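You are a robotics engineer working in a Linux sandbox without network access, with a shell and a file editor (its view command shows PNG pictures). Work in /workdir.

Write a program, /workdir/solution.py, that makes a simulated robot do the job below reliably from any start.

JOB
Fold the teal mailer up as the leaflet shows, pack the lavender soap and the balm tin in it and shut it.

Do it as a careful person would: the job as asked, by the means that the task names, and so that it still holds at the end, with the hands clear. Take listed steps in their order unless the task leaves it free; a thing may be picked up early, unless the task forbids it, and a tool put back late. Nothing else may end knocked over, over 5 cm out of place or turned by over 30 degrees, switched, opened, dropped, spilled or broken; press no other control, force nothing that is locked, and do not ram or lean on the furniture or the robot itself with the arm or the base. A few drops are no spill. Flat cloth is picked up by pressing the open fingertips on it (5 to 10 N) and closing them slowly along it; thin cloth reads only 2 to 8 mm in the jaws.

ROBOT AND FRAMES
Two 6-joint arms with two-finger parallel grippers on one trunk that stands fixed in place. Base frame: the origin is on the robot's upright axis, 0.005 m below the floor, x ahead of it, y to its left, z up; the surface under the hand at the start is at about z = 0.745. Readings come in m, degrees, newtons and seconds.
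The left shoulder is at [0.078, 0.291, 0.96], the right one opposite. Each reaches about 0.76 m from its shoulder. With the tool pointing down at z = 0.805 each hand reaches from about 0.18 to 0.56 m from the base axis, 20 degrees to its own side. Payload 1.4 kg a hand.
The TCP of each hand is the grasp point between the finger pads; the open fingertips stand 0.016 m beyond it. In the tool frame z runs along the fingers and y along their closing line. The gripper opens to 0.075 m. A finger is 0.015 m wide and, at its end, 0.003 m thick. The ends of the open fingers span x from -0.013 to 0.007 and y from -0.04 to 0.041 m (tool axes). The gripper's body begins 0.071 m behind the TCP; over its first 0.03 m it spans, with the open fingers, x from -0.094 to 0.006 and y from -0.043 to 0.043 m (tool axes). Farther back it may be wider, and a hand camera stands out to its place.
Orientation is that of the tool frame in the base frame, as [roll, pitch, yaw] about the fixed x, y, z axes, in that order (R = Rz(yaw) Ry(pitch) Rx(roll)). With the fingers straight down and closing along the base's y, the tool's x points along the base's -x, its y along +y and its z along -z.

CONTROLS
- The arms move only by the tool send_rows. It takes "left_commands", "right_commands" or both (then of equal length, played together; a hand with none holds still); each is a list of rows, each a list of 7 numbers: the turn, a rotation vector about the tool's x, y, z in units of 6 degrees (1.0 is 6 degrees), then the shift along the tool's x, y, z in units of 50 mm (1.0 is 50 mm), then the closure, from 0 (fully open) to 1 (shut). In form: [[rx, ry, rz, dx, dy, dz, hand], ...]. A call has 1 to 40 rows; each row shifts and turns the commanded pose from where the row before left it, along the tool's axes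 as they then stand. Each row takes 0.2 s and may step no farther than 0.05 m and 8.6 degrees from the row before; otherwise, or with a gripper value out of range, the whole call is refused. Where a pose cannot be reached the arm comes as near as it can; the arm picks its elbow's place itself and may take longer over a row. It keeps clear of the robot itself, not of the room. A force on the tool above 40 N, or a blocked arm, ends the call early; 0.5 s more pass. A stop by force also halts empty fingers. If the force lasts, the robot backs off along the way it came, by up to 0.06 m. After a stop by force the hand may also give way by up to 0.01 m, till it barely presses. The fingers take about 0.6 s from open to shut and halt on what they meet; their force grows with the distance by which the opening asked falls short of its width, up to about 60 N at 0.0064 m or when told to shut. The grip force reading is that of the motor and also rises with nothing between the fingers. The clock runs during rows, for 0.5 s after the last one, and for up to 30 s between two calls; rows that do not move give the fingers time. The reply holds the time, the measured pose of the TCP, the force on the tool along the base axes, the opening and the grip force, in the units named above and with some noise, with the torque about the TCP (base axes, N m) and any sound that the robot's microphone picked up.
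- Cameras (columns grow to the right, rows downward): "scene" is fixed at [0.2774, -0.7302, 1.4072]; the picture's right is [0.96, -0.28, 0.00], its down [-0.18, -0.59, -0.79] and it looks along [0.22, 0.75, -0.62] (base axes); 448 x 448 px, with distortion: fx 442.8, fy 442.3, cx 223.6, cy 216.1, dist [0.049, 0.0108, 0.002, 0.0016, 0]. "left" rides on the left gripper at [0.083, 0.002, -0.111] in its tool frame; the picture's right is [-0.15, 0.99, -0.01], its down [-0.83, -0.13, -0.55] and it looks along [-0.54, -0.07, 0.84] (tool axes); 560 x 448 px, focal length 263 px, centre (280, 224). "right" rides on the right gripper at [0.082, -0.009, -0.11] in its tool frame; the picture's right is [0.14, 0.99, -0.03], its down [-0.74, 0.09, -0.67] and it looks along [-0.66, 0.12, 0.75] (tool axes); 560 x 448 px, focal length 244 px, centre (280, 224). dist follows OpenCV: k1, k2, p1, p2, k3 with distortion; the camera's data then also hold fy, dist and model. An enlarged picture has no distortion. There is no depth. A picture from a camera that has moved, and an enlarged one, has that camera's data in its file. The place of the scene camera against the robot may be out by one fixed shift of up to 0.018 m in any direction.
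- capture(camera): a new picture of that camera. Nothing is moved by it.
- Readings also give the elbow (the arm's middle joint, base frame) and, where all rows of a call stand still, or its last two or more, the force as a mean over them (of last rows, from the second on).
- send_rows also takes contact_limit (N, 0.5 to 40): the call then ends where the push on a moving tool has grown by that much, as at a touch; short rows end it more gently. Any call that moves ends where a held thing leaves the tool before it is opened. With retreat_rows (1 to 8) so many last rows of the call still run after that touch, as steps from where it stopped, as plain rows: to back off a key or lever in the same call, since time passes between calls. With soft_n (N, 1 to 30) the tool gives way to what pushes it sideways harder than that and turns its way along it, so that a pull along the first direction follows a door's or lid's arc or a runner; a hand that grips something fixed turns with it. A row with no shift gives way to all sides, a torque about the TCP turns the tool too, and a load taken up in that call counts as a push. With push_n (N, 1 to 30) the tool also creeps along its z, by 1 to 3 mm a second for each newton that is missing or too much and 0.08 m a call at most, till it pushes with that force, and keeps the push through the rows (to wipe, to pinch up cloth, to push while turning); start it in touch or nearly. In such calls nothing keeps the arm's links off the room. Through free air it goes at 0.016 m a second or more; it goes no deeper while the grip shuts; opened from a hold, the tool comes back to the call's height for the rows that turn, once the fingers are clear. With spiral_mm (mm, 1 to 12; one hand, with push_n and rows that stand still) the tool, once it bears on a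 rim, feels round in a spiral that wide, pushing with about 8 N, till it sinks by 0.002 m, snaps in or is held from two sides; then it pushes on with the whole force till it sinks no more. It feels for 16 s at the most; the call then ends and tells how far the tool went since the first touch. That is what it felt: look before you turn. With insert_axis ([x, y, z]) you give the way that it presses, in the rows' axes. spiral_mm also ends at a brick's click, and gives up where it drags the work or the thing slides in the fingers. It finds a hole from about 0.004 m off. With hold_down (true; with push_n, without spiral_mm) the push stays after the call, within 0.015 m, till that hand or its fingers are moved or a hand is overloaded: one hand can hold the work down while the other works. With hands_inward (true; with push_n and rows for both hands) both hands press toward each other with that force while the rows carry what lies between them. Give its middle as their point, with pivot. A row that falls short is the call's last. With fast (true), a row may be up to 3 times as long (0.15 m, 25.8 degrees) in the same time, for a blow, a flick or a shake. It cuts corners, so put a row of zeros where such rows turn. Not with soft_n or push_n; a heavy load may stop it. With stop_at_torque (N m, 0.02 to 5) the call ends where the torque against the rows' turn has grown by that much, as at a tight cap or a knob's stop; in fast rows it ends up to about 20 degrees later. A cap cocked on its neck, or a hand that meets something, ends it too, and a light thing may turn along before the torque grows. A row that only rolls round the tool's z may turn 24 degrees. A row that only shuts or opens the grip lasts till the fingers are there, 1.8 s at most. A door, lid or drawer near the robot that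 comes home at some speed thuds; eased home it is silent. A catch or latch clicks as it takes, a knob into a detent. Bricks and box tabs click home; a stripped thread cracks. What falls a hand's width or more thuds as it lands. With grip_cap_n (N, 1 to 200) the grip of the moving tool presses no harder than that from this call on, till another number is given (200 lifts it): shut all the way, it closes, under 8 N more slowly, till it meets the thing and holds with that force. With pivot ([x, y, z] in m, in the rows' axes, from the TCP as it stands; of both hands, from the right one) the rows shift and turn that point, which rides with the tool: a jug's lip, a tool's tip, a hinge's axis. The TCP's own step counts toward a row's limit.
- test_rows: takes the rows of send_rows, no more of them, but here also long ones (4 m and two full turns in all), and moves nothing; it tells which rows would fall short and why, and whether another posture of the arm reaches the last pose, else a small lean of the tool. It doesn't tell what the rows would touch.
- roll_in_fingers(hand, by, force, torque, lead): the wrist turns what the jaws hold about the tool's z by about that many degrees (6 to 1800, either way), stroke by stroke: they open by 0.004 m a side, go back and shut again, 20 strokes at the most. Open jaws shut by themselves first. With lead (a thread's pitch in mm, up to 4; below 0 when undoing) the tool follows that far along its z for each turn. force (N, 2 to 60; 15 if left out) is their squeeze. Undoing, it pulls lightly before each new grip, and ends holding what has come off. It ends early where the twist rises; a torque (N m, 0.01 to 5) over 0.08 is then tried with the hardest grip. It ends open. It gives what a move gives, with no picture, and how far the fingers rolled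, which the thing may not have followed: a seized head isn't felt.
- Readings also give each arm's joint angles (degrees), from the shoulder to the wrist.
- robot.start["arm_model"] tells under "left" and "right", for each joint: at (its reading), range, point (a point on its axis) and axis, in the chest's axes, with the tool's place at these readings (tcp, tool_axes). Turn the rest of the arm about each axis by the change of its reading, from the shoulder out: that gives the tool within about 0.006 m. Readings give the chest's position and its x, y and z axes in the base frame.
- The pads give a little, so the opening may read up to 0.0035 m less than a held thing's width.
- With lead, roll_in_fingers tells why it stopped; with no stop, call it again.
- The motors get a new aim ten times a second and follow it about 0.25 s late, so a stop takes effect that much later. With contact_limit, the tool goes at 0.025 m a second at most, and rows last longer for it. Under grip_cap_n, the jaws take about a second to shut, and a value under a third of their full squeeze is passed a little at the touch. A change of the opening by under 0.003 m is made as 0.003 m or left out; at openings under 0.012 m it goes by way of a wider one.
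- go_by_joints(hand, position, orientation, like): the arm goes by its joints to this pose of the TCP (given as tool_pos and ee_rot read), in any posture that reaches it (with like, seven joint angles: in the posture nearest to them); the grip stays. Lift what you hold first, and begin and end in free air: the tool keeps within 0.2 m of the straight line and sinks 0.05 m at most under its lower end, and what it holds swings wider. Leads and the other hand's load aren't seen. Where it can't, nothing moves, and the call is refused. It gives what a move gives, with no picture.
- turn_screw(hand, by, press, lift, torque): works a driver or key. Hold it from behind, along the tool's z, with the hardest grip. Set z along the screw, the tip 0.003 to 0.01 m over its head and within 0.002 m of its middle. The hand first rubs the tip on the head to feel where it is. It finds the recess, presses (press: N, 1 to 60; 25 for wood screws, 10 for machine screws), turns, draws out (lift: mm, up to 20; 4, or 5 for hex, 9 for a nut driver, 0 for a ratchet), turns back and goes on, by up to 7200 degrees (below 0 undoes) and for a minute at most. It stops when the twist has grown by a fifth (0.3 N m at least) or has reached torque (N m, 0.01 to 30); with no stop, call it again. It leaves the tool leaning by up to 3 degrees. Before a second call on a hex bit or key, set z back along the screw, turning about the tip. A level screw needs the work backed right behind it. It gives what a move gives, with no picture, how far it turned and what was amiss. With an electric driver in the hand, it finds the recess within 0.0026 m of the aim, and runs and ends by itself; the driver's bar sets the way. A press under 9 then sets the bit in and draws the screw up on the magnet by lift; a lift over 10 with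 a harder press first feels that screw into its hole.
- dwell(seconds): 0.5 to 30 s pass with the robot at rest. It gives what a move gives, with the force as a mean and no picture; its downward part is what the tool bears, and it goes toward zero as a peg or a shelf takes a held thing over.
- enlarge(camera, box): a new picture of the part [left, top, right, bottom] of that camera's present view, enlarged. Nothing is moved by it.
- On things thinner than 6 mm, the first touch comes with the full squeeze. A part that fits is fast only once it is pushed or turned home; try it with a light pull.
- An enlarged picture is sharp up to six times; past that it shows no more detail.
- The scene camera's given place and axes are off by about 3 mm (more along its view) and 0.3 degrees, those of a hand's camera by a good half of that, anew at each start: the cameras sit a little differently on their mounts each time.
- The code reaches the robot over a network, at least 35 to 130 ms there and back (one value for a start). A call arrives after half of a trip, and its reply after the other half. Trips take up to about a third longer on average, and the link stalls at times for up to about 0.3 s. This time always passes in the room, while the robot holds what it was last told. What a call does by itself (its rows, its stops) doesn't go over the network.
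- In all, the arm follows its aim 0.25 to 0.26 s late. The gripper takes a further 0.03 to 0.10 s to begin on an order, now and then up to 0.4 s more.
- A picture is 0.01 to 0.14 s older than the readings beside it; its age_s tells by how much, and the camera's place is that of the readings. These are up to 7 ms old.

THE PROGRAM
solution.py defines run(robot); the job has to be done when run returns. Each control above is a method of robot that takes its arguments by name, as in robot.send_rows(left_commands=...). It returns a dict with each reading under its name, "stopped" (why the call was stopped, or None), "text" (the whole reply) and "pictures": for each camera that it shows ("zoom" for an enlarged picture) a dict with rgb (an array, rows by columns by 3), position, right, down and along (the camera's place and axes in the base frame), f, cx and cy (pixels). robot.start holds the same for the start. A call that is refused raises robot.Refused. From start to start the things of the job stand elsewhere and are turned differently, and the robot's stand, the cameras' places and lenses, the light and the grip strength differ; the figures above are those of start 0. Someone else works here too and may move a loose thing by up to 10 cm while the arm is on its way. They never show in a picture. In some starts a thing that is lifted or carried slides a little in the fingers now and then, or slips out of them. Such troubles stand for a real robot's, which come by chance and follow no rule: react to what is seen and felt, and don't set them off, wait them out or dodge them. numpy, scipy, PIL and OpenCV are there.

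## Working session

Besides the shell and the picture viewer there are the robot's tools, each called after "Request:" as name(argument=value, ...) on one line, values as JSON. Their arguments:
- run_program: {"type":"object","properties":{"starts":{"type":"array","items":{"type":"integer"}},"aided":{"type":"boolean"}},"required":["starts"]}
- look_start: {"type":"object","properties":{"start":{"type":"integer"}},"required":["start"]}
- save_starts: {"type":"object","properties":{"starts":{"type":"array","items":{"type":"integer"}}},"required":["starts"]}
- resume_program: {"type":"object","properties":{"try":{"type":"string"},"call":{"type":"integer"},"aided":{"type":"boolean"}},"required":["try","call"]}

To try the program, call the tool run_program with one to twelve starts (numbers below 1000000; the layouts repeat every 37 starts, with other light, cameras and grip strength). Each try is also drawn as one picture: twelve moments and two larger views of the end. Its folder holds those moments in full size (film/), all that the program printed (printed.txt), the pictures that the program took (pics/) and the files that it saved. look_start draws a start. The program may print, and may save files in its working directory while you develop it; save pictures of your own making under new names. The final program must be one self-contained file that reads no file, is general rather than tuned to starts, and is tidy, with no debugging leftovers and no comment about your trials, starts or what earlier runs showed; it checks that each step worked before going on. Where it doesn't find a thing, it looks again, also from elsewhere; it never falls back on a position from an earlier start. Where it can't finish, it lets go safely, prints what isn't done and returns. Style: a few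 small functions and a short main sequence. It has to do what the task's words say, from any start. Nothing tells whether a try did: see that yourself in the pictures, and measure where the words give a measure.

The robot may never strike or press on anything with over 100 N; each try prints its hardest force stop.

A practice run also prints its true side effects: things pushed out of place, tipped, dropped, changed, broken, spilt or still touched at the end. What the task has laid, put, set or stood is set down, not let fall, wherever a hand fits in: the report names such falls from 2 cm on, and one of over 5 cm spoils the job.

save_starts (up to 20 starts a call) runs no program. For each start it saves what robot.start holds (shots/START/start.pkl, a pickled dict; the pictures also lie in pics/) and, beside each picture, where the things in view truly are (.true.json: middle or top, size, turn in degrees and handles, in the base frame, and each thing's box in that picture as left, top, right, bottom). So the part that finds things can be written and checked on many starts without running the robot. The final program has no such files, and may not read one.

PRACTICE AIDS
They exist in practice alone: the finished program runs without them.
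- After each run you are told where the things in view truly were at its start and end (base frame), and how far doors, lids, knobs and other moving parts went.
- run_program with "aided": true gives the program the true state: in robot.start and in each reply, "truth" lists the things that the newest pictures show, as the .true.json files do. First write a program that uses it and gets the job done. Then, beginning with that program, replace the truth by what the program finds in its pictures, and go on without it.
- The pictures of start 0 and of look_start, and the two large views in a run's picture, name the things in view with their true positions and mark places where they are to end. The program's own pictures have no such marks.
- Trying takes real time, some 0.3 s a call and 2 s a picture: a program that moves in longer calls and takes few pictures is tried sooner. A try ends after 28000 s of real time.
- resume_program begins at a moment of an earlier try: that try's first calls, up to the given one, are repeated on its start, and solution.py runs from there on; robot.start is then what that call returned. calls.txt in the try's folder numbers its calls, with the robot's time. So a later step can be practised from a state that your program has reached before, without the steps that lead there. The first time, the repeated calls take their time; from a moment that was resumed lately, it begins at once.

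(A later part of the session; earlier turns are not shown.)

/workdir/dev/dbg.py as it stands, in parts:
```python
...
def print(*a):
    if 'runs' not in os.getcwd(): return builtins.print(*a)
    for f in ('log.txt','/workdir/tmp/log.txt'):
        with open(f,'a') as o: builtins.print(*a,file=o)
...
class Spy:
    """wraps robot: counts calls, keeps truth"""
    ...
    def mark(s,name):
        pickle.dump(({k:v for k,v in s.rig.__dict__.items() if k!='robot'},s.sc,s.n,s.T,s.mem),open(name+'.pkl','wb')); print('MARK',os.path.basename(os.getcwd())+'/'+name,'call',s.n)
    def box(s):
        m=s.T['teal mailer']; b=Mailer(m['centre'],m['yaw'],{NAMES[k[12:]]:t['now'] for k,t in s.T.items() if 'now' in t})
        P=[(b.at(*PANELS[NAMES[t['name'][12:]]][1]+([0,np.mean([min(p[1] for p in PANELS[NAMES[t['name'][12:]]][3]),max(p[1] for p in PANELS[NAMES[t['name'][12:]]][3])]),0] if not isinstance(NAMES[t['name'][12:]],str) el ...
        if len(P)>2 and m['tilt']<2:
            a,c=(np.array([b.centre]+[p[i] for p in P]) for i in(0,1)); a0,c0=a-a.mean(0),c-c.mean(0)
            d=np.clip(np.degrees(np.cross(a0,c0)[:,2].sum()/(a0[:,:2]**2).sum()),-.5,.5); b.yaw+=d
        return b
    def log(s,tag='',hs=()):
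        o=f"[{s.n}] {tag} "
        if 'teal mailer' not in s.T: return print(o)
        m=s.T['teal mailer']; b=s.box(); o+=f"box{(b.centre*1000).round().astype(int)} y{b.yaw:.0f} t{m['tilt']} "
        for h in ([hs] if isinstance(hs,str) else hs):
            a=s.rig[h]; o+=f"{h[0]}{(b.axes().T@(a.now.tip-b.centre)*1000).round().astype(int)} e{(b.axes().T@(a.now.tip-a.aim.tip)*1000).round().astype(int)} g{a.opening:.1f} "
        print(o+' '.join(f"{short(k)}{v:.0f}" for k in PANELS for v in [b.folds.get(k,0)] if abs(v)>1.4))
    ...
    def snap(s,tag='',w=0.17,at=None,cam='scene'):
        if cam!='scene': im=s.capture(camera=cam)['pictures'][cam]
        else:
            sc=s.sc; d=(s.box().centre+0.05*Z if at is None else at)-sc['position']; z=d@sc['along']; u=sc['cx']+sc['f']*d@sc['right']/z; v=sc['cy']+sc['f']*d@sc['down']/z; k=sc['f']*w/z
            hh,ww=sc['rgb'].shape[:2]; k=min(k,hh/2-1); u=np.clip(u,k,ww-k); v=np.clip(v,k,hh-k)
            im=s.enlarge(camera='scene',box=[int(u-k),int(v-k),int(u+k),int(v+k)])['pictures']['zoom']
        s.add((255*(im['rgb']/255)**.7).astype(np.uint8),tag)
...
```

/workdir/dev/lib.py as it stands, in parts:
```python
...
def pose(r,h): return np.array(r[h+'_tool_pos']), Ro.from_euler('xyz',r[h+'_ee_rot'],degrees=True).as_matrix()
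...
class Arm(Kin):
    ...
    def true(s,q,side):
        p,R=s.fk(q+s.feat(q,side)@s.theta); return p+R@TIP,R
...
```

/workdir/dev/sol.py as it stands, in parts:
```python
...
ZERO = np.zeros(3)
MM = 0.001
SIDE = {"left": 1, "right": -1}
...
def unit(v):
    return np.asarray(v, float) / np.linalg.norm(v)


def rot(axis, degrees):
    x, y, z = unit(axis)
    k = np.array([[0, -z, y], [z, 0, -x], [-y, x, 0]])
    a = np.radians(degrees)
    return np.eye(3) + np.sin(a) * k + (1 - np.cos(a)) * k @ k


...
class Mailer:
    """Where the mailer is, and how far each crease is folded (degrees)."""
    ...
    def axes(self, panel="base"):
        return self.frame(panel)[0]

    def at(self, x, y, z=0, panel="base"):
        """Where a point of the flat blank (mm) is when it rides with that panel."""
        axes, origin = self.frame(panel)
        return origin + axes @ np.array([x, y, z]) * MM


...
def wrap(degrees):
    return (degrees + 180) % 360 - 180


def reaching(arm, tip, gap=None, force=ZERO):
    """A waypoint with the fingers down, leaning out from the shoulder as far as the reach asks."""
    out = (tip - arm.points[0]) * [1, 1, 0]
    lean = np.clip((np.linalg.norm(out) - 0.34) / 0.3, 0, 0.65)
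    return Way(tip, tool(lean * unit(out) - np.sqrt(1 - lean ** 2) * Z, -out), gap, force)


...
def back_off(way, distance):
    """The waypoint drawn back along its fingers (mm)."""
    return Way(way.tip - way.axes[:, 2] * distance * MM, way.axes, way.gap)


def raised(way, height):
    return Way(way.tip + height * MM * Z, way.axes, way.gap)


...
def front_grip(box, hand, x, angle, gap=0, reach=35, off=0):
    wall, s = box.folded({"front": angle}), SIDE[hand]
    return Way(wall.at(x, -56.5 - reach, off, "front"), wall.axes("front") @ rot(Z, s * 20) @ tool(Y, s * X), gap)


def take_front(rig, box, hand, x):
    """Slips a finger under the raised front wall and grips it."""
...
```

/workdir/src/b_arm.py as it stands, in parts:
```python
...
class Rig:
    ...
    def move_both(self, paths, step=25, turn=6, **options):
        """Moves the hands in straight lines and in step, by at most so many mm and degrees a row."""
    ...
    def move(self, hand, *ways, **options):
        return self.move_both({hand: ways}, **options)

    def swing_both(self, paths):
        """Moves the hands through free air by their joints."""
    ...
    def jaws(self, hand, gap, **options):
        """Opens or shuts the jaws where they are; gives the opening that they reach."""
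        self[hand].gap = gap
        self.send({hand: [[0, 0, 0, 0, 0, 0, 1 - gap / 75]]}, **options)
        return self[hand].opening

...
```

```bash
cd /workdir && cat dev/dbg.py dev/geo.py dev/build.py; cat solution.py
```

```text
import sys,os,builtins,pickle; sys.path.insert(0,'/workdir/dev')
import sol
from geo import *
def print(*a):
    if 'runs' not in os.getcwd(): return builtins.print(*a)
    for f in ('log.txt','/workdir/tmp/log.txt'):
        with open(f,'a') as o: builtins.print(*a,file=o)
NAMES={'front wall':'front','back wall':'back','lid':'lid','tuck flap':'tuck'}
for w,s in(('left',-1),('right',1)):
    for a,b in(('front ear','front ear'),('back ear','back ear'),('outer wall','outer'),('wall top','top'),('inner wall','inner'),('lid wing','wing')): NAMES[w+' '+a]=(b,s)
def short(k): return k[0].upper() if isinstance(k,str) else ''.join(w[0] for w in k[0].split())+'+-'[k[1]<0]
class Spy:
    """wraps robot: counts calls, keeps truth"""
    def __init__(s,robot,state=None):
        open('/workdir/tmp/log.txt','w').close(); s.robot=robot; s.start=robot.start; s.Refused=robot.Refused; s.pics=[]; s.n=0; s.T={}; s.mem={}; s.r=robot.start
        if state:
            arms,s.sc,s.n,s.T,s.mem=pickle.load(open('/workdir/runs/'+state+'.pkl','rb')); s.rig=Rig.__new__(Rig); s.rig.__dict__.update(arms); s.rig.robot=s
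        else: s.sc=robot.start['pictures']['scene']; s.rig=Rig(s)
        s.take(robot.start)
    def take(s,r):
        for t in r.get('truth') or []: s.T[t['name']]=t
    def __getattr__(s,name):
        def call(**kw):
            r=getattr(s.robot,name)(**kw); s.n+=1; s.take(r)
            if 'left_tool_pos' in r: s.r=r
            ex={k:v for k,v in r.items() if not(k.startswith(('left_','right_','chest','left joints','right joints','stopped in')) or k in('text','time_s','truth','pictures','stops so far')) and v}
            if ex: print('   #',s.n,str(ex)[:260])
            return r
        return call
    def mark(s,name):
        pickle.dump(({k:v for k,v in s.rig.__dict__.items() if k!='robot'},s.sc,s.n,s.T,s.mem),open(name+'.pkl','wb')); print('MARK',os.path.basename(os.getcwd())+'/'+name,'call',s.n)
    def box(s):
        m=s.T['teal mailer']; b=Mailer(m['centre'],m['yaw'],{NAMES[k[12:]]:t['now'] for k,t in s.T.items() if 'now' in t})
        P=[(b.at(*PANELS[NAMES[t['name'][12:]]][1]+([0,np.mean([min(p[1] for p in PANELS[NAMES[t['name'][12:]]][3]),max(p[1] for p in PANELS[NAMES[t['name'][12:]]][3])]),0] if not isinstance(NAMES[t['name'][12:]],str) else 0),NAMES[t['name'][12:]]),t['pivot']) for t in s.r.get('truth') or [] if 'now' in t and 'ear' not in t['name'] and 'wing' not in t['name']]
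        if len(P)>2 and m['tilt']<2:
            a,c=(np.array([b.centre]+[p[i] for p in P]) for i in(0,1)); a0,c0=a-a.mean(0),c-c.mean(0)
            d=np.clip(np.degrees(np.cross(a0,c0)[:,2].sum()/(a0[:,:2]**2).sum()),-.5,.5); b.yaw+=d
        return b
    def log(s,tag='',hs=()):
        o=f"[{s.n}] {tag} "
        if 'teal mailer' not in s.T: return print(o)
        m=s.T['teal mailer']; b=s.box(); o+=f"box{(b.centre*1000).round().astype(int)} y{b.yaw:.0f} t{m['tilt']} "
        for h in ([hs] if isinstance(hs,str) else hs):
            a=s.rig[h]; o+=f"{h[0]}{(b.axes().T@(a.now.tip-b.centre)*1000).round().astype(int)} e{(b.axes().T@(a.now.tip-a.aim.tip)*1000).round().astype(int)} g{a.opening:.1f} "
        print(o+' '.join(f"{short(k)}{v:.0f}" for k in PANELS for v in [b.folds.get(k,0)] if abs(v)>1.4))
    def add(s,I,tag):
        I=cv2.resize(I,(int(I.shape[1]*336/I.shape[0]),336),interpolation=cv2.INTER_AREA); c=(I.shape[1]-336)//2; I=np.ascontiguousarray(I[:,c:c+336]); cv2.putText(I,f'{s.n} {tag}',(3,14),0,0.5,(255,0,0),1)
        s.pics.append(I); k=(len(s.pics)-1)//12
        for d in('','/workdir/tmp/'): sheet(s.pics[12*k:],f'{d}sheet{k}.png')
    def snap(s,tag='',w=0.17,at=None,cam='scene'):
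        if cam!='scene': im=s.capture(camera=cam)['pictures'][cam]
        else:
            sc=s.sc; d=(s.box().centre+0.05*Z if at is None else at)-sc['position']; z=d@sc['along']; u=sc['cx']+sc['f']*d@sc['right']/z; v=sc['cy']+sc['f']*d@sc['down']/z; k=sc['f']*w/z
            hh,ww=sc['rgb'].shape[:2]; k=min(k,hh/2-1); u=np.clip(u,k,ww-k); v=np.clip(v,k,hh-k)
            im=s.enlarge(camera='scene',box=[int(u-k),int(v-k),int(u+k),int(v+k)])['pictures']['zoom']
        s.add((255*(im['rgb']/255)**.7).astype(np.uint8),tag)
    def draw(s,tag='',az=200,el=30,w=0.17):
        b=s.box(); s.add(render(b,[(s.rig[h].now,s.rig[h].opening) for h in SIDE],b.centre+0.06*Z,az,el,w),tag)
def calibrate_dev(d,m):
    import model
    rig=d.rig; obs=[]
    for h in SIDE:
        for w in view_poses(rig[h],m):
            rig.swing(h,w); im=d.capture(camera=h)['pictures'][h]; C=model.camR(im); f=model.fitflat(im,C.T@m.axes(),C.T@(m.centre-im['position']))
            if f and f[3]>80 and f[4]<1: obs.append((h,rig[h].q.copy(),rig[h].heading.copy(),im,f))
            else: print('bad view',h,f and f[3:5])
        rig.swing(h,park(h,m))
    MU=np.r_[Arm.USUAL_ERRORS,np.zeros(6)]; SD=np.r_[1,1,1,2,2,2,0.08,0.04,0.04,0.2,0.2,0.3,0.2,0.3,[0.2]*3,[2]*3]; n=20; rows=[];ys=[]; c=m.centre;B=m.axes()
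    for h,q,side,im,f in obs:
        a=rig[h]; R,t,info=f[:3]; C=model.camR(im); Ct=B@R.T; pt=c-Ct@t; dR=Ct@C.T
        p,Rt=a.forward(q)[:2]; tip=p+Rt@a.TIP; lever=tip-im['position']; e=np.r_[pt+dR@lever-tip,rotvec(dR)]
        M=np.zeros((6,2*n+4)); k=list(SIDE).index(h)*n; g=np.radians(1)
        M[:,k:k+n]=np.hstack([a.jacobian(q)@a.error_terms(q,side),np.vstack([np.cross(Rt.T,lever).T,Rt])*g,np.vstack([Rt,0*Rt])*1e-3])
        M[:3,-4:-1]=-np.eye(3)*1e-3; M[:,-1]=-np.r_[np.cross(Z,tip-c),Z]*g
        G=np.block([[Ct@np.cross(np.eye(3),C.T@lever).T,Ct],[Ct,np.zeros((3,3))]])
        S=G@np.linalg.inv(info)@G.T+np.diag([0.0006**2]*3+[np.radians(.13)**2]*3); L=np.linalg.inv(np.linalg.cholesky(S)); rows.append(L@M); ys.append(L@e)
    rows=np.array(rows); ys=np.array(ys); mu=np.r_[MU,MU,0,0,0,0]; sd=np.r_[SD,SD,.5,.5,.5,.3]; w=np.ones(len(ys))
    for it in range(5):
        M=(rows*w[:,None,None]).reshape(-1,len(mu)); y=(ys*w[:,None]).ravel()
        x=mu+np.linalg.solve(M.T@M+np.diag(sd**-2.),M.T@(y-M@mu)); r=np.linalg.norm(ys-rows@x,axis=1); w=1/np.sqrt(1+(r/5)**2)
    for i,h in enumerate(SIDE): rig[h].errors=x[i*n:i*n+14]; rig[h].mount=x[i*n+14:i*n+20]; print(h,np.round(x[i*n:i*n+n],2).tolist())
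    print('box',x[-4:],'res',r)
def park(h,m): s=SIDE[h]; return Way(np.array([.3,s*.3,m.centre[2]+.2]),tool(-Z,-X+s*Y),75)
def view_poses(arm,m):
    s=SIDE[arm.name]; out=[]
    for y,x,hgt,az,side,fwd in((.22,.37,.14,180,45,0),(.12,.42,.12,170,25,15),(.15,.33,.15,120,0,0),(.2,.42,.16,70,25,0),(.05,.3,.14,150,0,15),(.03,.36,.13,90,0,0),(-.02,.4,.13,200,20,20),(.06,.33,.13,190,-25,15)):
        R=rot(X,-s*side)@rot(Y,-fwd)@tool(-Z,rot(Z,s*az)@X); w=Way(np.array([x,s*y,m.centre[2]+hgt]),R,75)
        if arm.margin(w.tip,R)>3: out.append(w)
        else: print('unreachable view',y,x)
    return out
# offline geometry: gripper point clouds, clearance, simple renderer
import sys; sys.path.insert(0,'/workdir/dev')
from sol import *
import pickle
from scipy.spatial import ConvexHull, cKDTree
np.set_printoptions(precision=1,suppress=True,linewidth=200)
def boxv(x,y,z): return np.array([(a,b,c) for a in x for b in y for c in z],float)
def cyl(c,ax,r,h,n=12):
    F=tool(np.array(ax,float),np.array([.3,.5,.8])); t=np.arange(n)*2*np.pi/n
    return np.array([np.array(c)+F@[r*np.cos(a),r*np.sin(a),k*h/2] for a in t for k in(-1,1)])
def parts(gap):
    g=gap/2; P={}
    for s in(1,-1):
        P['f%d'%s]=np.array([(x,s*(g+k*t),z) for x,z,t in((6,16,3),(-7,16,3),(6,-12,6),(-35,-12,6)) for k in(0,1)],float)
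        P['F%d'%s]=np.array([(x,s*(g+k*t),z) for x,z,t in((6,-12,6),(-35,-12,6),(6,-60,18),(-62,-38,14),(-80,-60,18)) for k in(0,1)],float)
    P['plate']=boxv((-96,6),(-45,45),(-60,-85)); P['motor']=cyl((-44,0,-130),Z,30,90); P['cam']=boxv((77,103),(-16,16),(-109,-135)); P['brk']=boxv((0,80),(-8,8),(-128,-136))
    P['wrist']=cyl((-44,0,-190),X,32,80)
    return P
def solids(way,gap): return {k:way.tip+(v*MM-Arm.TIP)@way.axes.T for k,v in parts(gap).items()}
def inpoly(poly,p): return np.array([cv2.pointPolygonTest(np.array(poly,'f'),(float(x),float(y)),False)>=0 for x,y in p])
_PP={}
def panelpts(k):
    if k not in _PP:
        a=np.array(PANELS[k][3],float); g=np.mgrid[a[:,0].min():a[:,0].max():4,a[:,1].min():a[:,1].max():4].reshape(2,-1).T
        e=np.vstack([np.linspace(p,q,int(np.linalg.norm(q-p)/3)+2) for p,q in zip(a,np.roll(a,-1,0))]); g=np.vstack([g[inpoly(a,g)],e]); _PP[k]=np.c_[g,0*g[:,0]]*MM
    return _PP[k]
def sd(v,P): E=ConvexHull(v).equations; return (P@E[:,:3].T+E[:,3]).max(1)
def nm(k): return k if isinstance(k,str) else k[0]+'+-'[k[1]<0]
def clear(way,gap,m,z0,lim=6):
    S=solids(way,gap); out=[]
    for k,v in S.items():
        d=(v[:,2].min()-z0)/MM
        if d<lim: out.append(f'{k}:table {d:.0f}')
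        if m:
            for p in PANELS:
                R,t=m.frame(p); d=sd(v,panelpts(p)@R.T+t).min()/MM-1.5
                if d<lim: out.append(f'{k}:{nm(p)} {d:.0f}')
    return out
def dense(v):
    h=ConvexHull(v); w=np.random.default_rng(0).dirichlet([.4]*3,30); return np.vstack([v]+[w@v[t] for t in h.simplices])
def between(w1,g1,w2,g2):
    A=solids(w1,g1);B=solids(w2,g2)
    return min((round(sd(a,dense(b)).min()/MM),k,j) for k,a in A.items() for j,b in B.items())
def render(m,hands,at,az=200,el=30,w=0.25,n=336,z0=None):
    d=-rot(Z,az)@rot(Y,-el)@X; r=unit(np.cross(d,Z)); C=np.column_stack([r,np.cross(d,r),d]); T=[]
    pr=lambda P:((np.array(P)-at)@C)*[n/2/w,n/2/w,1]+[n/2,n/2,0]
    if m:
        for k,v in PANELS.items():
            nr=m.axes(k)[:,2]; T.append(([m.at(x,y,0,k) for x,y in v[3]],nr,(90,200,200) if nr@d<0 else (40,150,110),1))
    for (way,gap),col in zip(hands,((200,130,110),(130,130,220))):
        for v in solids(way,gap).values():
            h=ConvexHull(v); T+=[(v[t],e[:3],col,0) for t,e in zip(h.simplices,h.equations) if e[:3]@d<0]
    I=np.full((n,n,3),235,np.uint8); D=np.full((n,n),9.); yy,xx=np.mgrid[:n,:n]
    for P,nr,col,edge in T:
        u=pr(P); M=np.zeros((n,n),np.uint8); q=(u[:,:2]*16).astype(np.int32); cv2.fillPoly(M,[q],1,shift=4)
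        if edge: cv2.polylines(M,[q],True,2,shift=4)
        k=M>0; a=np.linalg.lstsq(np.c_[u[:,:2],np.ones(len(u))],u[:,2],rcond=None)[0]; z=np.clip(a[0]*xx[k]+a[1]*yy[k]+a[2],u[:,2].min(),u[:,2].max())-(M[k]==2)*.001
        ok=z<D[k]; i,j=yy[k][ok],xx[k][ok]; D[i,j]=z[ok]; I[i,j]=np.where((M[i,j]==2)[:,None],20,np.array(col)*(0.55+0.45*abs(nr@unit(d-Z+.4*r))))
    return I
def sheet(ims,path='/workdir/tmp/a.png',cols=4):
    ims=list(ims)+[0*ims[0]]*(-len(ims)%cols if len(ims)>cols else 0)
    cv2.imwrite(path,np.vstack([np.hstack(ims[i:i+cols]) for i in range(0,len(ims),cols)])[...,::-1])
def arms(s=0):
    r=pickle.load(open(f'/workdir/shots/{s}/start.pkl','rb')); return {h:Arm(h,r) for h in SIDE}
import glob
src=''.join(open(f).read() for f in sorted(glob.glob('/workdir/src/*.py')))
open('/workdir/dev/sol.py','w').write(src)
import sys; sys.path.insert(0,'/workdir/dev')
from dbg import *
def run(robot):
    d=Spy(robot,'026_start0/a'); rig=d.rig; m=d.box(); h='left'; o='right'; x=-28; B=m.axes()
    def L(t): d.log(f'{t} {d.box().axes("front").T@d.r[h+"_wrist_force"]} {d.box().axes("front").T@(rig[h].now.tip-d.box().at(x,-121.5,0,"front"))*1e3} {B.T@d.r[o+"_wrist_force"]}',h)
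    way=Way(m.at(x,0,0),B@rot(X,-40)@tool(-Z,X),0,-26*Z)
    rig.move(o,raised(rig[o].aim,0),raised(rig[o].aim,15),raised(way,15)); rig.move(o,raised(way,0),way,step=4); m=d.box()
    axes=B@tool(-Z,X); beside=Way(m.at(x,-128,-1.5),axes,0); push=14
    rig.swing(h,raised(beside,50)); rig.move(h,raised(beside,10),step=12); rig.settle(h); rig.move(h,beside,beside._replace(force=-1*Z),step=2)
    rig.move_both({h:[Way(m.at(x,y,-1.5),force=B@[0,f,-1]) for y,f in ((-124,4),(-117,push))],o:[way,way._replace(force=B@[0,-6,-26])]},step=1); L('in')
    def edge(a,push=push):
        w=m.folded({'front':a}); return Way(w.at(x,-117,-1,'front'),B@rot(X,-a/3)@tool(-Z,X),0,w.axes('front')@[0,push,min(a/2,3)])
    for A in (2,4,6,8,10,12,15,18,22,26,30,35,40):
        rig.move(h,edge(A),edge(A),edge(A),edge(A),step=1.5); L(f'{A}')
        if d.box().folds['front']<A/3-2: break
    rig.move(h,edge(A,0),Way(m.at(x,-150,60))); L('off'); d.mark('a')
```

```bash
cd /workdir && cat dev/model.py; python3 -c "
import json
for t in json.load(open('shots/0/pics/000_scene.true.json')) if True else []: print(t)
" 2>&1 | cut -c1-400; ls shots/0 shots/0/pics pics tmp | head -80
```

```text
import numpy as np, cv2
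from scipy.spatial.transform import Rotation as Ro
from scipy.ndimage import map_coordinates
from kin import rodr
def mirror(h): return h+[(-x,y) for x,y in h[::-1]]
PAN={'base':(None,None,None,mirror([(88.3,-56.5),(88.3,56.5)])),
 'F':('base',(0,-56.5),(-1,0),mirror([(4,-111.3),(9,-115),(11,-121.5),(85,-121.5),(85,-56.5)])),
 'B':('base',(0,56.5),(1,0),mirror([(85,56.5),(85,121.4)])),
 'L':('B',(0,121.4),(1,0),mirror([(77,121.4),(77,231.1)])),
 'T':('L',(0,231.1),(1,0),mirror([(72.3,231.1),(72.3,270),(70.5,278),(66.5,284.5),(60,288.7),(52,290.3)]))}
for k,s in (('l',-1),('r',1)):
    def side(p): return [(s*x,y) for x,y in p][::s]
    ear=[(85,60),(134,60),(137.5,64),(137.5,103.5),(113,117.3),(85,119.3)]
    PAN[k+'be']=('B',(s*85,0),(0,-s),side(ear))
    PAN[k+'fe']=('F',(s*85,0),(0,-s),side([(x,-y) for x,y in ear[::-1]]))
    PAN[k+'o']=('base',(s*88.3,0),(0,-s),side([(88.3,-57.8),(153.3,-57.8),(153.3,57.8),(88.3,57.8)]))
    PAN[k+'t']=(k+'o',(s*153.3,0),(0,-s),side([(153.3,-53.5),(160,-53.5),(160,53.5),(153.3,53.5)]))
    PAN[k+'i']=(k+'t',(s*160,0),(0,-s),side([(160,-53.3),(223.5,-50.5),(223.5,50.5),(160,53.3)]))
    PAN[k+'w']=('L',(s*77,0),(0,-s),side([(77,124.5),(95,130),(104,135.6),(116,147.3),(132.7,171),(132.7,205.3),(77,224.5)]))
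def frames(ang):
    T={}
    for k,(par,pv,ax,_) in PAN.items():
        if par is None: T[k]=(np.eye(3),np.zeros(3)); continue
        r=rodr((*ax,0),np.radians(ang.get(k,0))); p=np.array([*pv,0])/1000; R,t=T[par]; T[k]=(R@r,t+R@(p-r@p))
    return T
def inside(poly,p):
    a=np.array(poly,float); b=np.roll(a,-1,0); x,y=p[:,:1],p[:,1:2]
    with np.errstate(divide='ignore',invalid='ignore'):
        return (((a[:,1]>y)!=(b[:,1]>y))&(x<a[:,0]+(y-a[:,1])*(b[:,0]-a[:,0])/(b[:,1]-a[:,1]))).sum(1)%2==1
def outline(step=4):
    P=[];N=[]
    for k,(_,_,_,poly) in PAN.items():
        a=np.array(poly,float)
        for p,q in zip(a,np.roll(a,-1,0)):
            L=np.linalg.norm(q-p); n=max(1,int(L/step)); t=(q-p)/L
            for i in range(n): P.append(p+(q-p)*(i+.5)/n); N.append([t[1],-t[0]])
    P=np.array(P);N=np.array(N); ok=np.ones(len(P),bool)
    for k,v in PAN.items():
        for d in (1,5): ok&=~inside(v[3],P+d*N)
    return np.c_[P[ok],np.full(ok.sum(),1.5)]/1000,np.c_[N[ok],np.zeros(ok.sum())]
def camR(im): return np.column_stack([im['right'],im['down'],im['along']])
def proj(im,pc):
    x,y=pc[...,0]/pc[...,2],pc[...,1]/pc[...,2]
    if 'dist' in im:
        k1,k2,p1,p2,k3=im['dist']; r=x*x+y*y; g=1+r*(k1+r*(k2+r*k3)); x,y=x*g+2*p1*x*y+p2*(r+2*x*x),y*g+p1*(r+2*y*y)+2*p2*x*y
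    return np.stack([im['cx']+im['f']*x,im['cy']+im.get('fy',im['f'])*y],-1)-0.5
def tealness(rgb):
    I=cv2.GaussianBlur(rgb.astype('f'),(0,0),0.7); return (I[...,1]-I[...,0])/(I[...,1]+I[...,0]+10), I
OUT=outline()
def fitflat(im,R,t,ranges=(40,25,12,6,4)):
    """R,t: box->camera"""
    T,I=tealness(im['rgb']); D=I[...,1]-I[...,0]; P,N=OUT; h,w=T.shape
    for rg in ranges:
        pc=P@R.T+t; u=proj(im,pc); tg=np.cross([0,0,1],N); d=proj(im,(P+1e-3*tg)@R.T+t)-u; n=np.c_[d[:,1],-d[:,0]]; n/=np.linalg.norm(n,axis=1)[:,None]
        n*=np.sign(np.sum(n*(proj(im,(P+1e-3*N)@R.T+t)-u),1))[:,None]
        s=np.arange(-rg-6,rg+6.01,0.5); U=u[:,None]+s[None,:,None]*n[:,None]
        pr=map_coordinates(T,[U[...,1],U[...,0]],order=1,cval=0); dd=map_coordinates(I[...,1]+I[...,2]-2*I[...,0],[U[...,1],U[...,0]],order=1,cval=0)
        k=np.arange(12,len(s)-12); g=dd[:,k-1]-dd[:,k+1]; ok=(pr[:,k-5]>0.15)&(pr[:,k+11]<-0.05)
        sc=np.where(ok,g,0)*np.exp(-(s[k]/rg)**2/2); j=sc.argmax(1); v=(sc.max(1)>3)&(pc[:,2]>0.03)
        tgt=(u+s[k][j][:,None]*n)[v]; nv=n[v]; Pv=P[v]
        if v.sum()<20: return None
        for it in range(6):
            def res(x): return np.sum((proj(im,(Pv@R.T+t)@Ro.from_rotvec(x[:3]).as_matrix().T+x[3:])-tgt)*nv,1)
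            r=res(np.zeros(6)); J=np.stack([(res(e*1e-5)-r)/1e-5 for e in np.eye(6)],1); W=1/(1+(r/(rg/6))**2)
            A=(J.T*W)@J; x=-np.linalg.solve(A+np.diag([10]*3+[100]*3)*rg**2,(J.T*W)@r); Q=Ro.from_rotvec(x[:3]).as_matrix(); R=Q@R; t=Q@t+x[3:]
    return R,t,A,int(v.sum()),float(np.median(np.abs(r))),(Pv,tgt,nv,r)
time_s
things
pics:

shots/0:
pics
start.pkl

shots/0/pics:
000_left.json
000_left.png
000_left.true.json
000_right.json
000_right.png
000_right.true.json
000_scene.json
000_scene.png
000_scene.true.json

tmp:
a.png
an.py
an2.py
an3.py
c1.py
cal1.pkl
fit.pkl
g.py
log.txt
rect.py
scenes.png
sheet0.png
t1.py
top.py
```

View /workdir/start0/pics/000_scene.png

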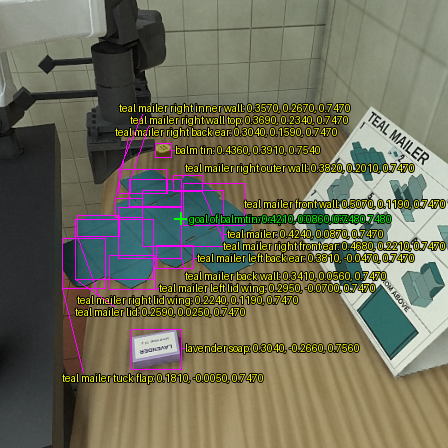

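```bash
cd /workdir && python3 -c "
import json
for t in json.load(open('shots/0/pics/000_scene.true.json'))['things']: print(t)
" 2>&1 | cut -c1-420; cat runs/031_start0/log.txt | cut -c1-200
```

```text
{'name': 'teal mailer', 'centre': [0.424, 0.087, 0.747], 'size': [0.176, 0.113, 0.003], 'yaw': 111.0, 'tilt': 0, 'foot_top_z': [0.745, 0.748], 'box': [142, 190, 223, 246]}
{'name': 'lavender soap', 'centre': [0.304, -0.266, 0.756], 'size': [0.077, 0.049, 0.021], 'yaw': 176.0, 'tilt': 0, 'foot_top_z': [0.745, 0.767], 'box': [131, 329, 181, 369]}
{'name': 'teal mailer inside', 'top': [0.421, 0.086, 0.748], 'size': [0.132, 0.086], 'yaw': 111.0}
{'name': 'balm tin', 'centre': [0.436, 0.391, 0.754], 'size': [0.049, 0.049, 0.018], 'yaw': -72.0, 'tilt': 0, 'foot_top_z': [0.745, 0.763], 'box': [155, 143, 171, 157]}
{'name': 'teal mailer right back ear', 'centre': [0.304, 0.159, 0.747], 'handles': [[0.3, 0.179, 0.747]], 'moves': 'turns', 'axis': [0.94, 0.35, 0.0], 'pivot': [0.311, 0.135, 0.747], 'now': 0.0, 'shut_open': [90.0, 0.0], 'box': [115, 198, 142, 217]}
{'name': 'teal mailer right lid wing', 'centre': [0.224, 0.119, 0.747], 'handles': [[0.205, 0.138, 0.747]], 'moves': 'turns', 'axis': [0.94, 0.35, 0.0], 'pivot': [0.234, 0.098, 0.747], 'now': 0.0, 'shut_open': [90.0, 0.0], 'box': [77, 215, 119, 236]}
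{'name': 'teal mailer right outer wall', 'centre': [0.382, 0.201, 0.747], 'moves': 'turns', 'axis': [0.94, 0.35, 0.0], 'pivot': [0.393, 0.17, 0.747], 'now': -0.0, 'shut_open': [90.0, 0.0], 'box': [129, 179, 181, 206]}
{'name': 'teal mailer right wall top', 'centre': [0.369, 0.234, 0.747], 'moves': 'turns', 'axis': [0.94, 0.35, 0.0], 'pivot': [0.37, 0.231, 0.747], 'now': 0.0, 'shut_open': [90.0, 0.0], 'box': [130, 179, 167, 193]}
{'name': 'teal mailer back wall', 'centre': [0.341, 0.056, 0.747], 'moves': 'turns', 'axis': [-0.35, 0.94, 0.0], 'pivot': [0.372, 0.067, 0.747], 'now': -0.0, 'shut_open': [90.0, 0.0], 'box': [118, 207, 181, 258]}
{'name': 'teal mailer left lid wing', 'centre': [0.295, -0.07, 0.747], 'handles': [[0.293, -0.096, 0.747]], 'moves': 'turns', 'axis': [-0.94, -0.35, 0.0], 'pivot': [0.288, -0.046, 0.747], 'now': 0.0, 'shut_open': [90.0, 0.0], 'box': [109, 255, 155, 289]}
{'name': 'teal mailer right inner wall', 'centre': [0.357, 0.267, 0.747], 'handles': [[0.348, 0.29, 0.747]], 'moves': 'turns', 'axis': [0.94, 0.35, 0.0], 'pivot': [0.368, 0.237, 0.747], 'now': 0.0, 'shut_open': [90.0, 0.0], 'box': [119, 169, 166, 193]}
{'name': 'teal mailer lid', 'centre': [0.259, 0.025, 0.747], 'moves': 'turns', 'axis': [-0.35, 0.94, 0.0], 'pivot': [0.311, 0.044, 0.747], 'now': -0.0, 'shut_open': [90.0, 0.0], 'box': [75, 219, 153, 279]}
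{'name': 'teal mailer tuck flap', 'centre': [0.181, -0.005, 0.747], 'handles': [[0.161, -0.012, 0.747]], 'moves': 'turns', 'axis': [-0.35, 0.94, 0.0], 'pivot': [0.208, 0.006, 0.747], 'now': -0.0, 'shut_open': [90.0, 0.0], 'box': [62, 238, 105, 288]}
{'name': 'teal mailer left back ear', 'centre': [0.381, -0.047, 0.747], 'handles': [[0.392, -0.063, 0.747]], 'moves': 'turns', 'axis': [-0.94, -0.35, 0.0], 'pivot': [0.371, -0.024, 0.747], 'now': 0.0, 'shut_open': [90.0, 0.0], 'box': [156, 245, 193, 268]}
{'name': 'teal mailer right front ear', 'centre': [0.468, 0.221, 0.747], 'handles': [[0.457, 0.238, 0.747]], 'moves': 'turns', 'axis': [0.94, 0.35, 0.0], 'pivot': [0.478, 0.198, 0.747], 'now': -0.0, 'shut_open': [90.0, 0.0], 'box': [173, 175, 202, 191]}
{'name': 'teal mailer front wall', 'centre': [0.507, 0.119, 0.747], 'moves': 'turns', 'axis': [0.35, -0.94, 0.0], 'pivot': [0.477, 0.107, 0.747], 'now': 0.0, 'shut_open': [90.0, 0.0], 'box': [183, 183, 244, 225]}
[118] in [ -1.8 -14.2  -0.1] [ 0.1  4.9 -1.2] [ 0.9  7.  25.7] box[383  72 747] y154 t0 l[ -28 -117   -1] e[0 3 0] g0.0 
[119] 2 [ -1.8 -14.1  -0.6] [ 1.1  4.9 -0.8] [ 0.8  6.7 25.6] box[383  72 747] y154 t0 l[ -27 -117   -1] e[ 1  3 -2] g0.0 
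[120] 4 [ -2.3 -15.5  -1.1] [ 0.9  5.  -0.4] [-0.   6.3 25.6] box[383  72 747] y154 t0 l[ -27 -116    3] e[1 3 0] g0.0 F3
[121] 6 [ -2.3 -15.   -1.6] [ 0.7  5.  -0.2] [ 0.4  7.1 26.2] box[383  72 747] y154 t0 l[ -27 -116    6] e[1 3 1] g0.0 F6
[122] 8 [ -2.5 -14.8  -2.6] [ 0.8  5.2 -0.2] [ 0.7  5.9 25.8] box[383  72 747] y154 t0 l[ -27 -116    7] e[1 3 0] g0.0 F7
[123] 10 [ -1.9 -14.9  -3.7] [0.8 5.1 0.2] [ 0.5  5.9 25.2] box[383  72 747] y154 t0 l[ -27 -116   10] e[1 3 1] g0.0 F10
[124] 12 [ -2.2 -13.4  -2.7] [0.5 5.4 0.3] [ 0.2  6.7 25.3] box[383  72 747] y154 t0 l[ -27 -115   11] e[1 3 0] g0.0 F10
[125] 15 [ -3.5 -14.4  -3.3] [0.6 5.  0.4] [ 0.8  6.6 25.8] box[383  72 747] y154 t0 l[ -27 -115   13] e[ 1  2 -2] g0.0 F12
[126] 18 [ -2.5 -14.7  -3.4] [0.3 5.2 0.3] [ 0.7  7.1 26.1] box[383  72 747] y154 t0 l[ -28 -115   13] e[ 1  2 -5] g0.0 F12
[127] 22 [ -2.  -14.9  -3.7] [0.4 5.5 0.6] [ 0.7  6.3 26. ] box[383  72 747] y154 t0 l[ -28 -114   14] e[ 1  1 -8] g0.0 F13
[128] 26 [ -1.2 -15.4  -4.8] [0.1 5.2 1. ] [ 0.6  7.1 24.8] box[383  72 747] y154 t0 l[ -28 -114   17] e[ 0  0 -9] g0.0 F15
[129] 30 [ -0.9 -15.   -4.7] [0.1 5.2 1. ] [ 0.8  6.9 25.4] box[383  72 747] y154 t0 l[ -28 -114   18] e[  1  -2 -12] g0.0 F16
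[130] 35 [ -0.8 -14.9  -4.1] [-0.1  5.1  1.3] [ 1.   6.8 25.7] box[383  72 747] y154 t0 l[ -28 -112   24] e[  0  -3 -10] g0.0 F22
[131] 40 [  0.3 -14.7  -4.1] [-0.2  5.1  1.4] [ 1.1  6.4 25.7] box[383  72 747] y154 t0 l[ -28 -110   27] e[  0  -4 -11] g0.0 F26
[132] off [ 0.1  0.9 -0.6] [  4.3 -40.9  44. ] [ 0.9  6.2 25.9] box[383  72 747] y154 t0 l[ -24 -156   58] e[ 5 -4 -2] g0.0 F8
MARK 031_start0/a call 132
```

```bash
cd /workdir && cat > solution.py <<'E'
import sys; sys.path.insert(0,'/workdir/dev')
from dbg import *
def run(robot):
    d=Spy(robot,'031_start0/a'); rig=d.rig; m=d.box(); h='left'; o='right'; x=-28; B=m.axes()
    def L(t):
        b=d.box(); f=np.array(d.r[h+"_wrist_force"]); tq=np.array(d.r[h+"_wrist_torque"])+np.cross(rig[h].pose[0]-b.at(0,-56.5),f)
        d.log(f'{t} f{b.axes("front").T@f} M{tq@B[:,0]:.2f}',h)
    print(take_front(rig,m,h,x)); L('took')
    hold=rig[o].aim
    rig.move(o,raised(hold,0),back_off(raised(hold,10),150))
    m=d.box()
    for a in (45,60,75,90,105,120,135,150,135,120,105,90,75,60,45,30):
        rig.move(h,front_grip(m,h,x,a),step=5,turn=3); L(a)
        if a in(150,30): d.snap(str(a))
    rig.move(o,raised(hold,60)); rig.move(o,raised(hold,0),hold._replace(force=-10*Z),step=6); L('held'); d.snap('held')
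    rig.move(h,front_grip(m,h,x,24),step=5,turn=3); L(24)
    rig.move(o,raised(hold,0),back_off(raised(hold,10),150))
    rig.move(h,*[front_grip(m,h,x,a) for a in (35,50,60,70)],step=5,turn=3); L(70)
    rig.jaws(h,50); rig.move(h,back_off(rig[h].aim,80)); L('off'); d.snap('off'); d.mark('a')
E
python3 dev/build.py
```

```text
(no output)
```

Request:
resume_program(try="031_start0", call=132, aided=true)

```text
start 0: the program ran to its end; ended at 295 s after 33 calls; force stops 0; side effects: none; picture: runs/032_start0/film.png
truly, at the start (base frame, m): teal mailer middle [0.424, 0.087, 0.747], turned 111.0 degrees; lavender soap middle [0.304, -0.266, 0.756], turned 176.0 degrees; teal mailer inside top [0.421, 0.086, 0.748], turned 111.0 degrees; balm tin middle [0.436, 0.391, 0.754], turned -72.0 degrees; teal mailer right back ear middle [0.304, 0.159, 0.747], turned to 0.0 degrees (shut 90.0, open 0.0); teal mailer right lid wing middle [0.224, 0.119, 0.747], turned to 0.0 degrees (shut 90.0, open 0.0); teal mailer right outer wall middle [0.382, 0.201, 0.747], turned to -0.0 degrees (shut 90.0, open 0.0); teal mailer right wall top middle [0.369, 0.234, 0.747], turned to 0.0 degrees (shut 90.0, open 0.0); teal mailer back wall middle [0.341, 0.056, 0.747], turned to -0.0 degrees (shut 90.0, open 0.0); teal mailer left lid wing middle [0.295, -0.07, 0.747], turned to 0.0 degrees (shut 90.0, open 0.0); teal mailer right inner wall middle [0.357, 0.267, 0.747], turned to 0.0 degrees (shut 90.0, open 0.0); teal mailer lid middle [0.259, 0.025, 0.747], turned to -0.0 degrees (shut 90.0, open 0.0); teal mailer tuck flap middle [0.181, -0.005, 0.747], turned to -0.0 degrees (shut 90.0, open 0.0); teal mailer left back ear middle [0.381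, -0.047, 0.747], turned to 0.0 degrees (shut 90.0, open 0.0); teal mailer right front ear middle [0.468, 0.221, 0.747], turned to -0.0 degrees (shut 90.0, open 0.0); teal mailer front wall middle [0.507, 0.119, 0.747], turned to 0.0 degrees (shut 90.0, open 0.0)
truly, at the end (base frame, m): teal mailer middle [0.376, 0.057, 0.747], turned 154.0 degrees; lavender soap middle [0.475, -0.416, 0.756], turned 143.0 degrees; teal mailer inside top [0.375, 0.053, 0.748], turned 154.0 degrees; balm tin middle [0.436, 0.391, 0.754], turned -72.0 degrees; teal mailer front wall middle [0.411, 0.129, 0.769], turned to 43.4 degrees (shut 90.0, open 0.0); teal mailer back wall middle [0.337, -0.023, 0.747], turned to 0.0 degrees (shut 90.0, open 0.0); teal mailer right front ear middle [0.312, 0.176, 0.768], turned to 0.0 degrees (shut 90.0, open 0.0); teal mailer left front ear middle [0.51, 0.08, 0.768], turned to 0.0 degrees (shut 90.0, open 0.0); teal mailer left back ear middle [0.437, -0.07, 0.747], turned to 1.3 degrees (shut 90.0, open 0.0); teal mailer lid middle [0.299, -0.102, 0.747], turned to 0.2 degrees (shut 90.0, open 0.0); teal mailer left lid wing middle [0.39, -0.146, 0.747], turned to 0.9 degrees (shut 90.0, open 0.0); teal mailer left outer wall middle [0.485, 0.004, 0.747], turned to 0.3 degrees (shut 90.0, open 0.0); teal mailer right back ear middle [0.239, 0.026, 0.747], turned to 1.3 degrees (shut 90.0, open 0.0); teal mailer right outer wall middle [0.268, 0.11, 0.747], turned to 0.1 degrees (shut 90.0, open 0.0); teal mailer right lid wing middle [0.208, -0.058, 0.748], turned to 1.3 degrees (shut 90.0, open 0.0); teal mailer left wall top middle [0.517, -0.012, 0.747], turned to 0.1 degrees (shut 90.0, open 0.0)
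truly, parts that move: teal mailer right back ear turns from 90 (shut) to 0 (open) degrees: 0 at the start, 0 to 1.3 on the way, 1.3 at the end; teal mailer right lid wing turns from 90 (shut) to 0 (open) degrees: 0 at the start, 0 to 1.3 on the way, 1.3 at the end; teal mailer right outer wall turns from 90 (shut) to 0 (open) degrees: -0 at the start, -0 to 0.9 on the way, 0.1 at the end; teal mailer right wall top turns from 90 (shut) to 0 (open) degrees: 0 at the start, 0 to 0.1 on the way, 0.1 at the end; teal mailer back wall turns from 90 (shut) to 0 (open) degrees: -0 at the start, -0.3 to 5.9 on the way, 0 at the end; teal mailer left lid wing turns from 90 (shut) to 0 (open) degrees: 0 at the start, 0 to 0.9 on the way, 0.9 at the end; teal mailer right inner wall turns from 90 (shut) to 0 (open) degrees: 0 at the start, 0 to 0 on the way, 0 at the end; teal mailer lid turns from 90 (shut) to 0 (open) degrees: -0 at the start, -0 to 0.9 on the way, 0.2 at the end
```

```bash
cd /workdir && cat tmp/log.txt
```

```text
2.5999999999999996
[137] took f[ 1.4 -4.  -0.3] M0.18 box[383  72 747] y154 t0 l[-25 -86  17] e[ 3 -3 -8] g2.6 F29
[139] 45 f[-0.1 -1.9 -0.9] M0.36 box[377  58 752] y154 t6 l[-26 -82  29] e[1 4 6] g2.6 F36 B5
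[140] 60 f[-1.4 -2.   0. ] M0.26 box[377  56 751] y153 t4 l[-25 -75  35] e[0 6 5] g2.6 F53 B4
[141] 75 f[-0.4 -1.3 -0.3] M0.22 box[378  55 750] y153 t3 l[-25 -67  37] e[-2  6  3] g2.6 F69 B3
[142] 90 f[ 0.1 -0.1 -0. ] M0.21 box[378  55 748] y153 t1 l[-25 -58  38] e[-2  6  1] g2.6 F86
[143] 105 f[ 3.  -2.1 -0.3] M0.20 box[378  55 748] y153 t0 l[-25 -48  36] e[-1  7  0] g2.6 F102
[144] 120 f[ 1.8 -1.4 -1.2] M0.29 box[380  56 747] y154 t0 l[-25 -41  35] e[-2  4  1] g2.6 F115
   # 145 {'left hand out of reach, approached as far as the arm can': 'row 1 (row 1: the arm would meet the other arm; short by 0.003 m and 3.0 degrees)'}
[145] 135 f[ 2.  -0.9 -0.4] M0.19 box[381  57 747] y154 t0 l[-25 -40  35] e[-2 -4  7] g2.6 F115
   # 146 {'left hand out of reach, approached as far as the arm can': 'row 1 (row 1: the arm would meet the other arm; short by 0.002 m and 3.0 degrees)'}
[146] 150 f[ 2.5 -1.7 -1.4] M0.26 box[381  57 747] y154 t0 l[-25 -40  35] e[ -2 -10  14] g2.6 F115
[148] 135 f[-1.3 -2.  -0.6] M0.06 box[390  64 747] y157 t0 l[-25 -49  37] e[ -6 -24   9] g2.6 F101
[149] 120 f[-2.  -0.7  0.1] M0.01 box[390  64 747] y157 t0 l[-25 -58  38] e[ -6 -26   4] g2.6 F87
[150] 105 f[ 0.4 -0.5 -0.1] M-0.02 box[392  65 754] y157 t3 l[-25 -67  38] e[ -6 -29   8] g2.6 F70
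[151] 90 f[ 1.3 -0.3  0.3] M-0.05 box[386  68 749] y157 t1 l[-25 -75  33] e[  0 -28  -3] g2.6 F57
[152] 75 f[0.8 0.2 1.3] M-0.10 box[385  59 747] y155 t0 l[-25 -83  24] e[ -4 -17 -13] g2.6 F43
[153] 60 f[0.5 0.5 2.1] M-0.16 box[382  60 751] y154 t5 l[-24 -88  12] e[ -1 -14 -17] g2.6 F32
[154] 45 f[2.6 0.2 4.8] M-0.41 box[387  62 781] y154 t19 l[-24 -90 -14] e[ -5 -12  -7] g2.6 F31
   # 155 {'stopped': 'stopped in row 3 (left hand): the arm was blocked; the commanded pose is now the measured one', 'left hand out of reach, approached as far as the arm can': 'row 3 (row 3: joint 4 at its end (1 is at the shoulder); short by 0.002 m and 3.0 degrees)
[155] 30 f[-1.8 -1.  -1.3] M-0.05 box[392  64 783] y153 t19 l[-25 -90 -10] e[0 0 0] g2.6 F31
[158] held f[-5.5 -0.5  2.8] M-1.27 box[392  62 753] y154 t6 l[-26 -92  15] e[ 0 -1 -4] g2.6 F9 B6
[160] 24 f[-1.6 -2.4 -0.7] M0.01 box[384  65 747] y154 t0 l[-26 -89  15] e[-1 -5 -2] g2.6 F25
[162] 70 f[-0.7 -0.4 -0.5] M0.15 box[378  58 748] y154 t1 l[-25 -70  35] e[0 3 0] g2.6 F68
[164] off f[-0.8  0.2  0.4] M-0.10 box[376  57 747] y154 t0 l[  -2 -100  105] e[-2  0 -2] g50.2 F43
MARK 032_start0/a call 165
```

```bash
cd /workdir
cat runs/026_start0/log.txt | cut -c1-220; cat > solution.py <<'E'
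import sys; sys.path.insert(0,'/workdir/dev')
from dbg import *
def run(robot):
    d=Spy(robot,'025_start0/a'); rig=d.rig; box=d.box(); goal=Mailer([.37,.07,box.centre[2]],box.yaw+55)
    def L(t): d.log(f'{t} {np.array(d.r["left_wrist_force"])} {np.array(d.r["right_wrist_force"])}',list(SIDE))
    turn, paths = wrap(goal.yaw - box.yaw), {}
    for hand, s in SIDE.items():
        tips = np.array([box.centre + t * (goal.centre - box.centre) + rot(Z, (t - 0.5) * turn) @ Y * s * 0.1
                         for t in np.linspace(0, 1, 9)])
        paths[hand] = [reaching(rig[hand], tip, 0, 4 * unit(ahead + 1e-6) - 8 * Z)
                       for tip, ahead in zip(tips, np.gradient(tips, axis=0))]
    def above(index, height):
        return {hand: [ways[index]._replace(tip=ways[index].tip + height * MM * Z, force=ZERO)] for hand, ways in paths.items()}
    rig.swing_both(above(0, 90))
    rig.move_both(above(0, 12)); L('12')
    rig.move_both(above(0, 0), step=5); L('0')
    for i in range(9):
        rig.move_both({h:p[i:i+1] for h,p in paths.items()}, step=12); L(i)
    d.snap()
    rig.move_both(above(-1, 0))
    rig.move_both(above(-1, 90)); L('end')
E
```

```text
[100] start box[391  80 747] y148 t0 
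[106] dragged box[383  72 747] y154 t0 l[ 65 -73  87] e[-3  2 -3] g0.0 r[-48  87  86] e[-2 -3 -4] g0.0 
[110] held box[383  72 747] y154 t0 r[-30 -39   1] e[-2  1  1] g0.0 
MARK 026_start0/a call 110
[116] in [-1.7 -4.7  2. ] box[383  72 747] y154 t0 l[ -28 -120   -1] e[0 3 0] g0.0 
[117] up [-0.4  0.6 -1. ] box[383  72 747] y154 t0 l[-24 -83  37] e[ 4 24 -6] g0.0 
[118] pried 3 0 box[383  72 747] y154 t0 
[125] in [-0.4 -1.9  0.8] box[383  72 747] y154 t0 l[-28 -99   1] e[0 2 1] g40.3 
[126] up [-0.5 -0.6 -0.8] box[383  72 747] y154 t0 l[-23 -67  39] e[ 5 17 -7] g40.0 
[127] pried 3 40 box[383  72 747] y154 t0 
[134] in [-2.4 -3.6  4.4] box[383  72 747] y154 t0 l[ -26 -120   -2] e[2 3 0] g0.0 
[135] up [-1.3 -0.2  0. ] box[383  72 747] y154 t0 l[-23 -82  35] e[ 5 26 -8] g0.0 
[136] pried 4.5 0 box[383  72 747] y154 t0 
[142] in [-2.8 -5.7  2.7] box[383  72 747] y154 t0 l[-28 -97   1] e[0 3 0] g40.3 
[143] up [ 0.8  0.5 -0.5] box[383  71 747] y154 t0 l[-22 -53  36] e[ 6 32 -9] g40.0 
[144] pried 4.5 40 box[383  71 747] y154 t0 
[150] in [-2.9 -6.   3.6] box[383  71 747] y154 t0 l[ -29 -119   -1] e[-1  4  0] g0.0 
[151] up [-0.1  0.3 -0.9] box[382  71 747] y154 t0 l[-23 -75  31] e[  6  33 -12] g0.0 
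[152] pried 6 0 box[382  71 747] y154 t0 
[156] in [-0.7 -6.6  3.5] box[382  71 747] y154 t0 l[-28 -97   1] e[0 3 0] g40.3 
[157] up [ 0.3  0.5 -1. ] box[382  69 747] y154 t0 l[-22 -52  34] e[  5  34 -11] g39.7 
[158] pried 6 40 box[382  69 747] y154 t0 
[165] in [-0.4 -6.7 -1. ] box[382  69 747] y154 t0 l[ -29 -118    0] e[-1  4  1] g0.0 
[166] up [ 0.7  0.4 -0.6] box[382  69 747] y154 t0 l[-20 -60  28] e[  8  47 -15] g0.0 
[167] pried 8 0 box[382  69 747] y154 t0 
[174] in [-2.4 -7.   4.5] box[382  69 747] y154 t0 l[-30 -96   2] e[-2  4  1] g40.6 
   # 175 {'left hand out of reach, approached as far as the arm can': 'row 5 (row 5: the arm would meet the other arm; short by 0.004 m and 0.0 degrees)'}
[175] up [ 0.1 -0.7 -1. ] box[380  66 747] y155 t0 l[-27 -80  18] e[  2   7 -27] g40.0 
[176] pried 8 40 box[380  66 747] y155 t0 
[184] in [-0.6 -9.3  1.5] box[380  66 747] y155 t0 l[ -27 -117    0] e[2 6 1] g0.0 
[185] up [ 0.2 -0.1 -1.4] box[380  66 747] y155 t0 l[-18 -54  26] e[ 11  53 -17] g0.0 
[186] pried 11 0 box[380  66 747] y155 t0 
```

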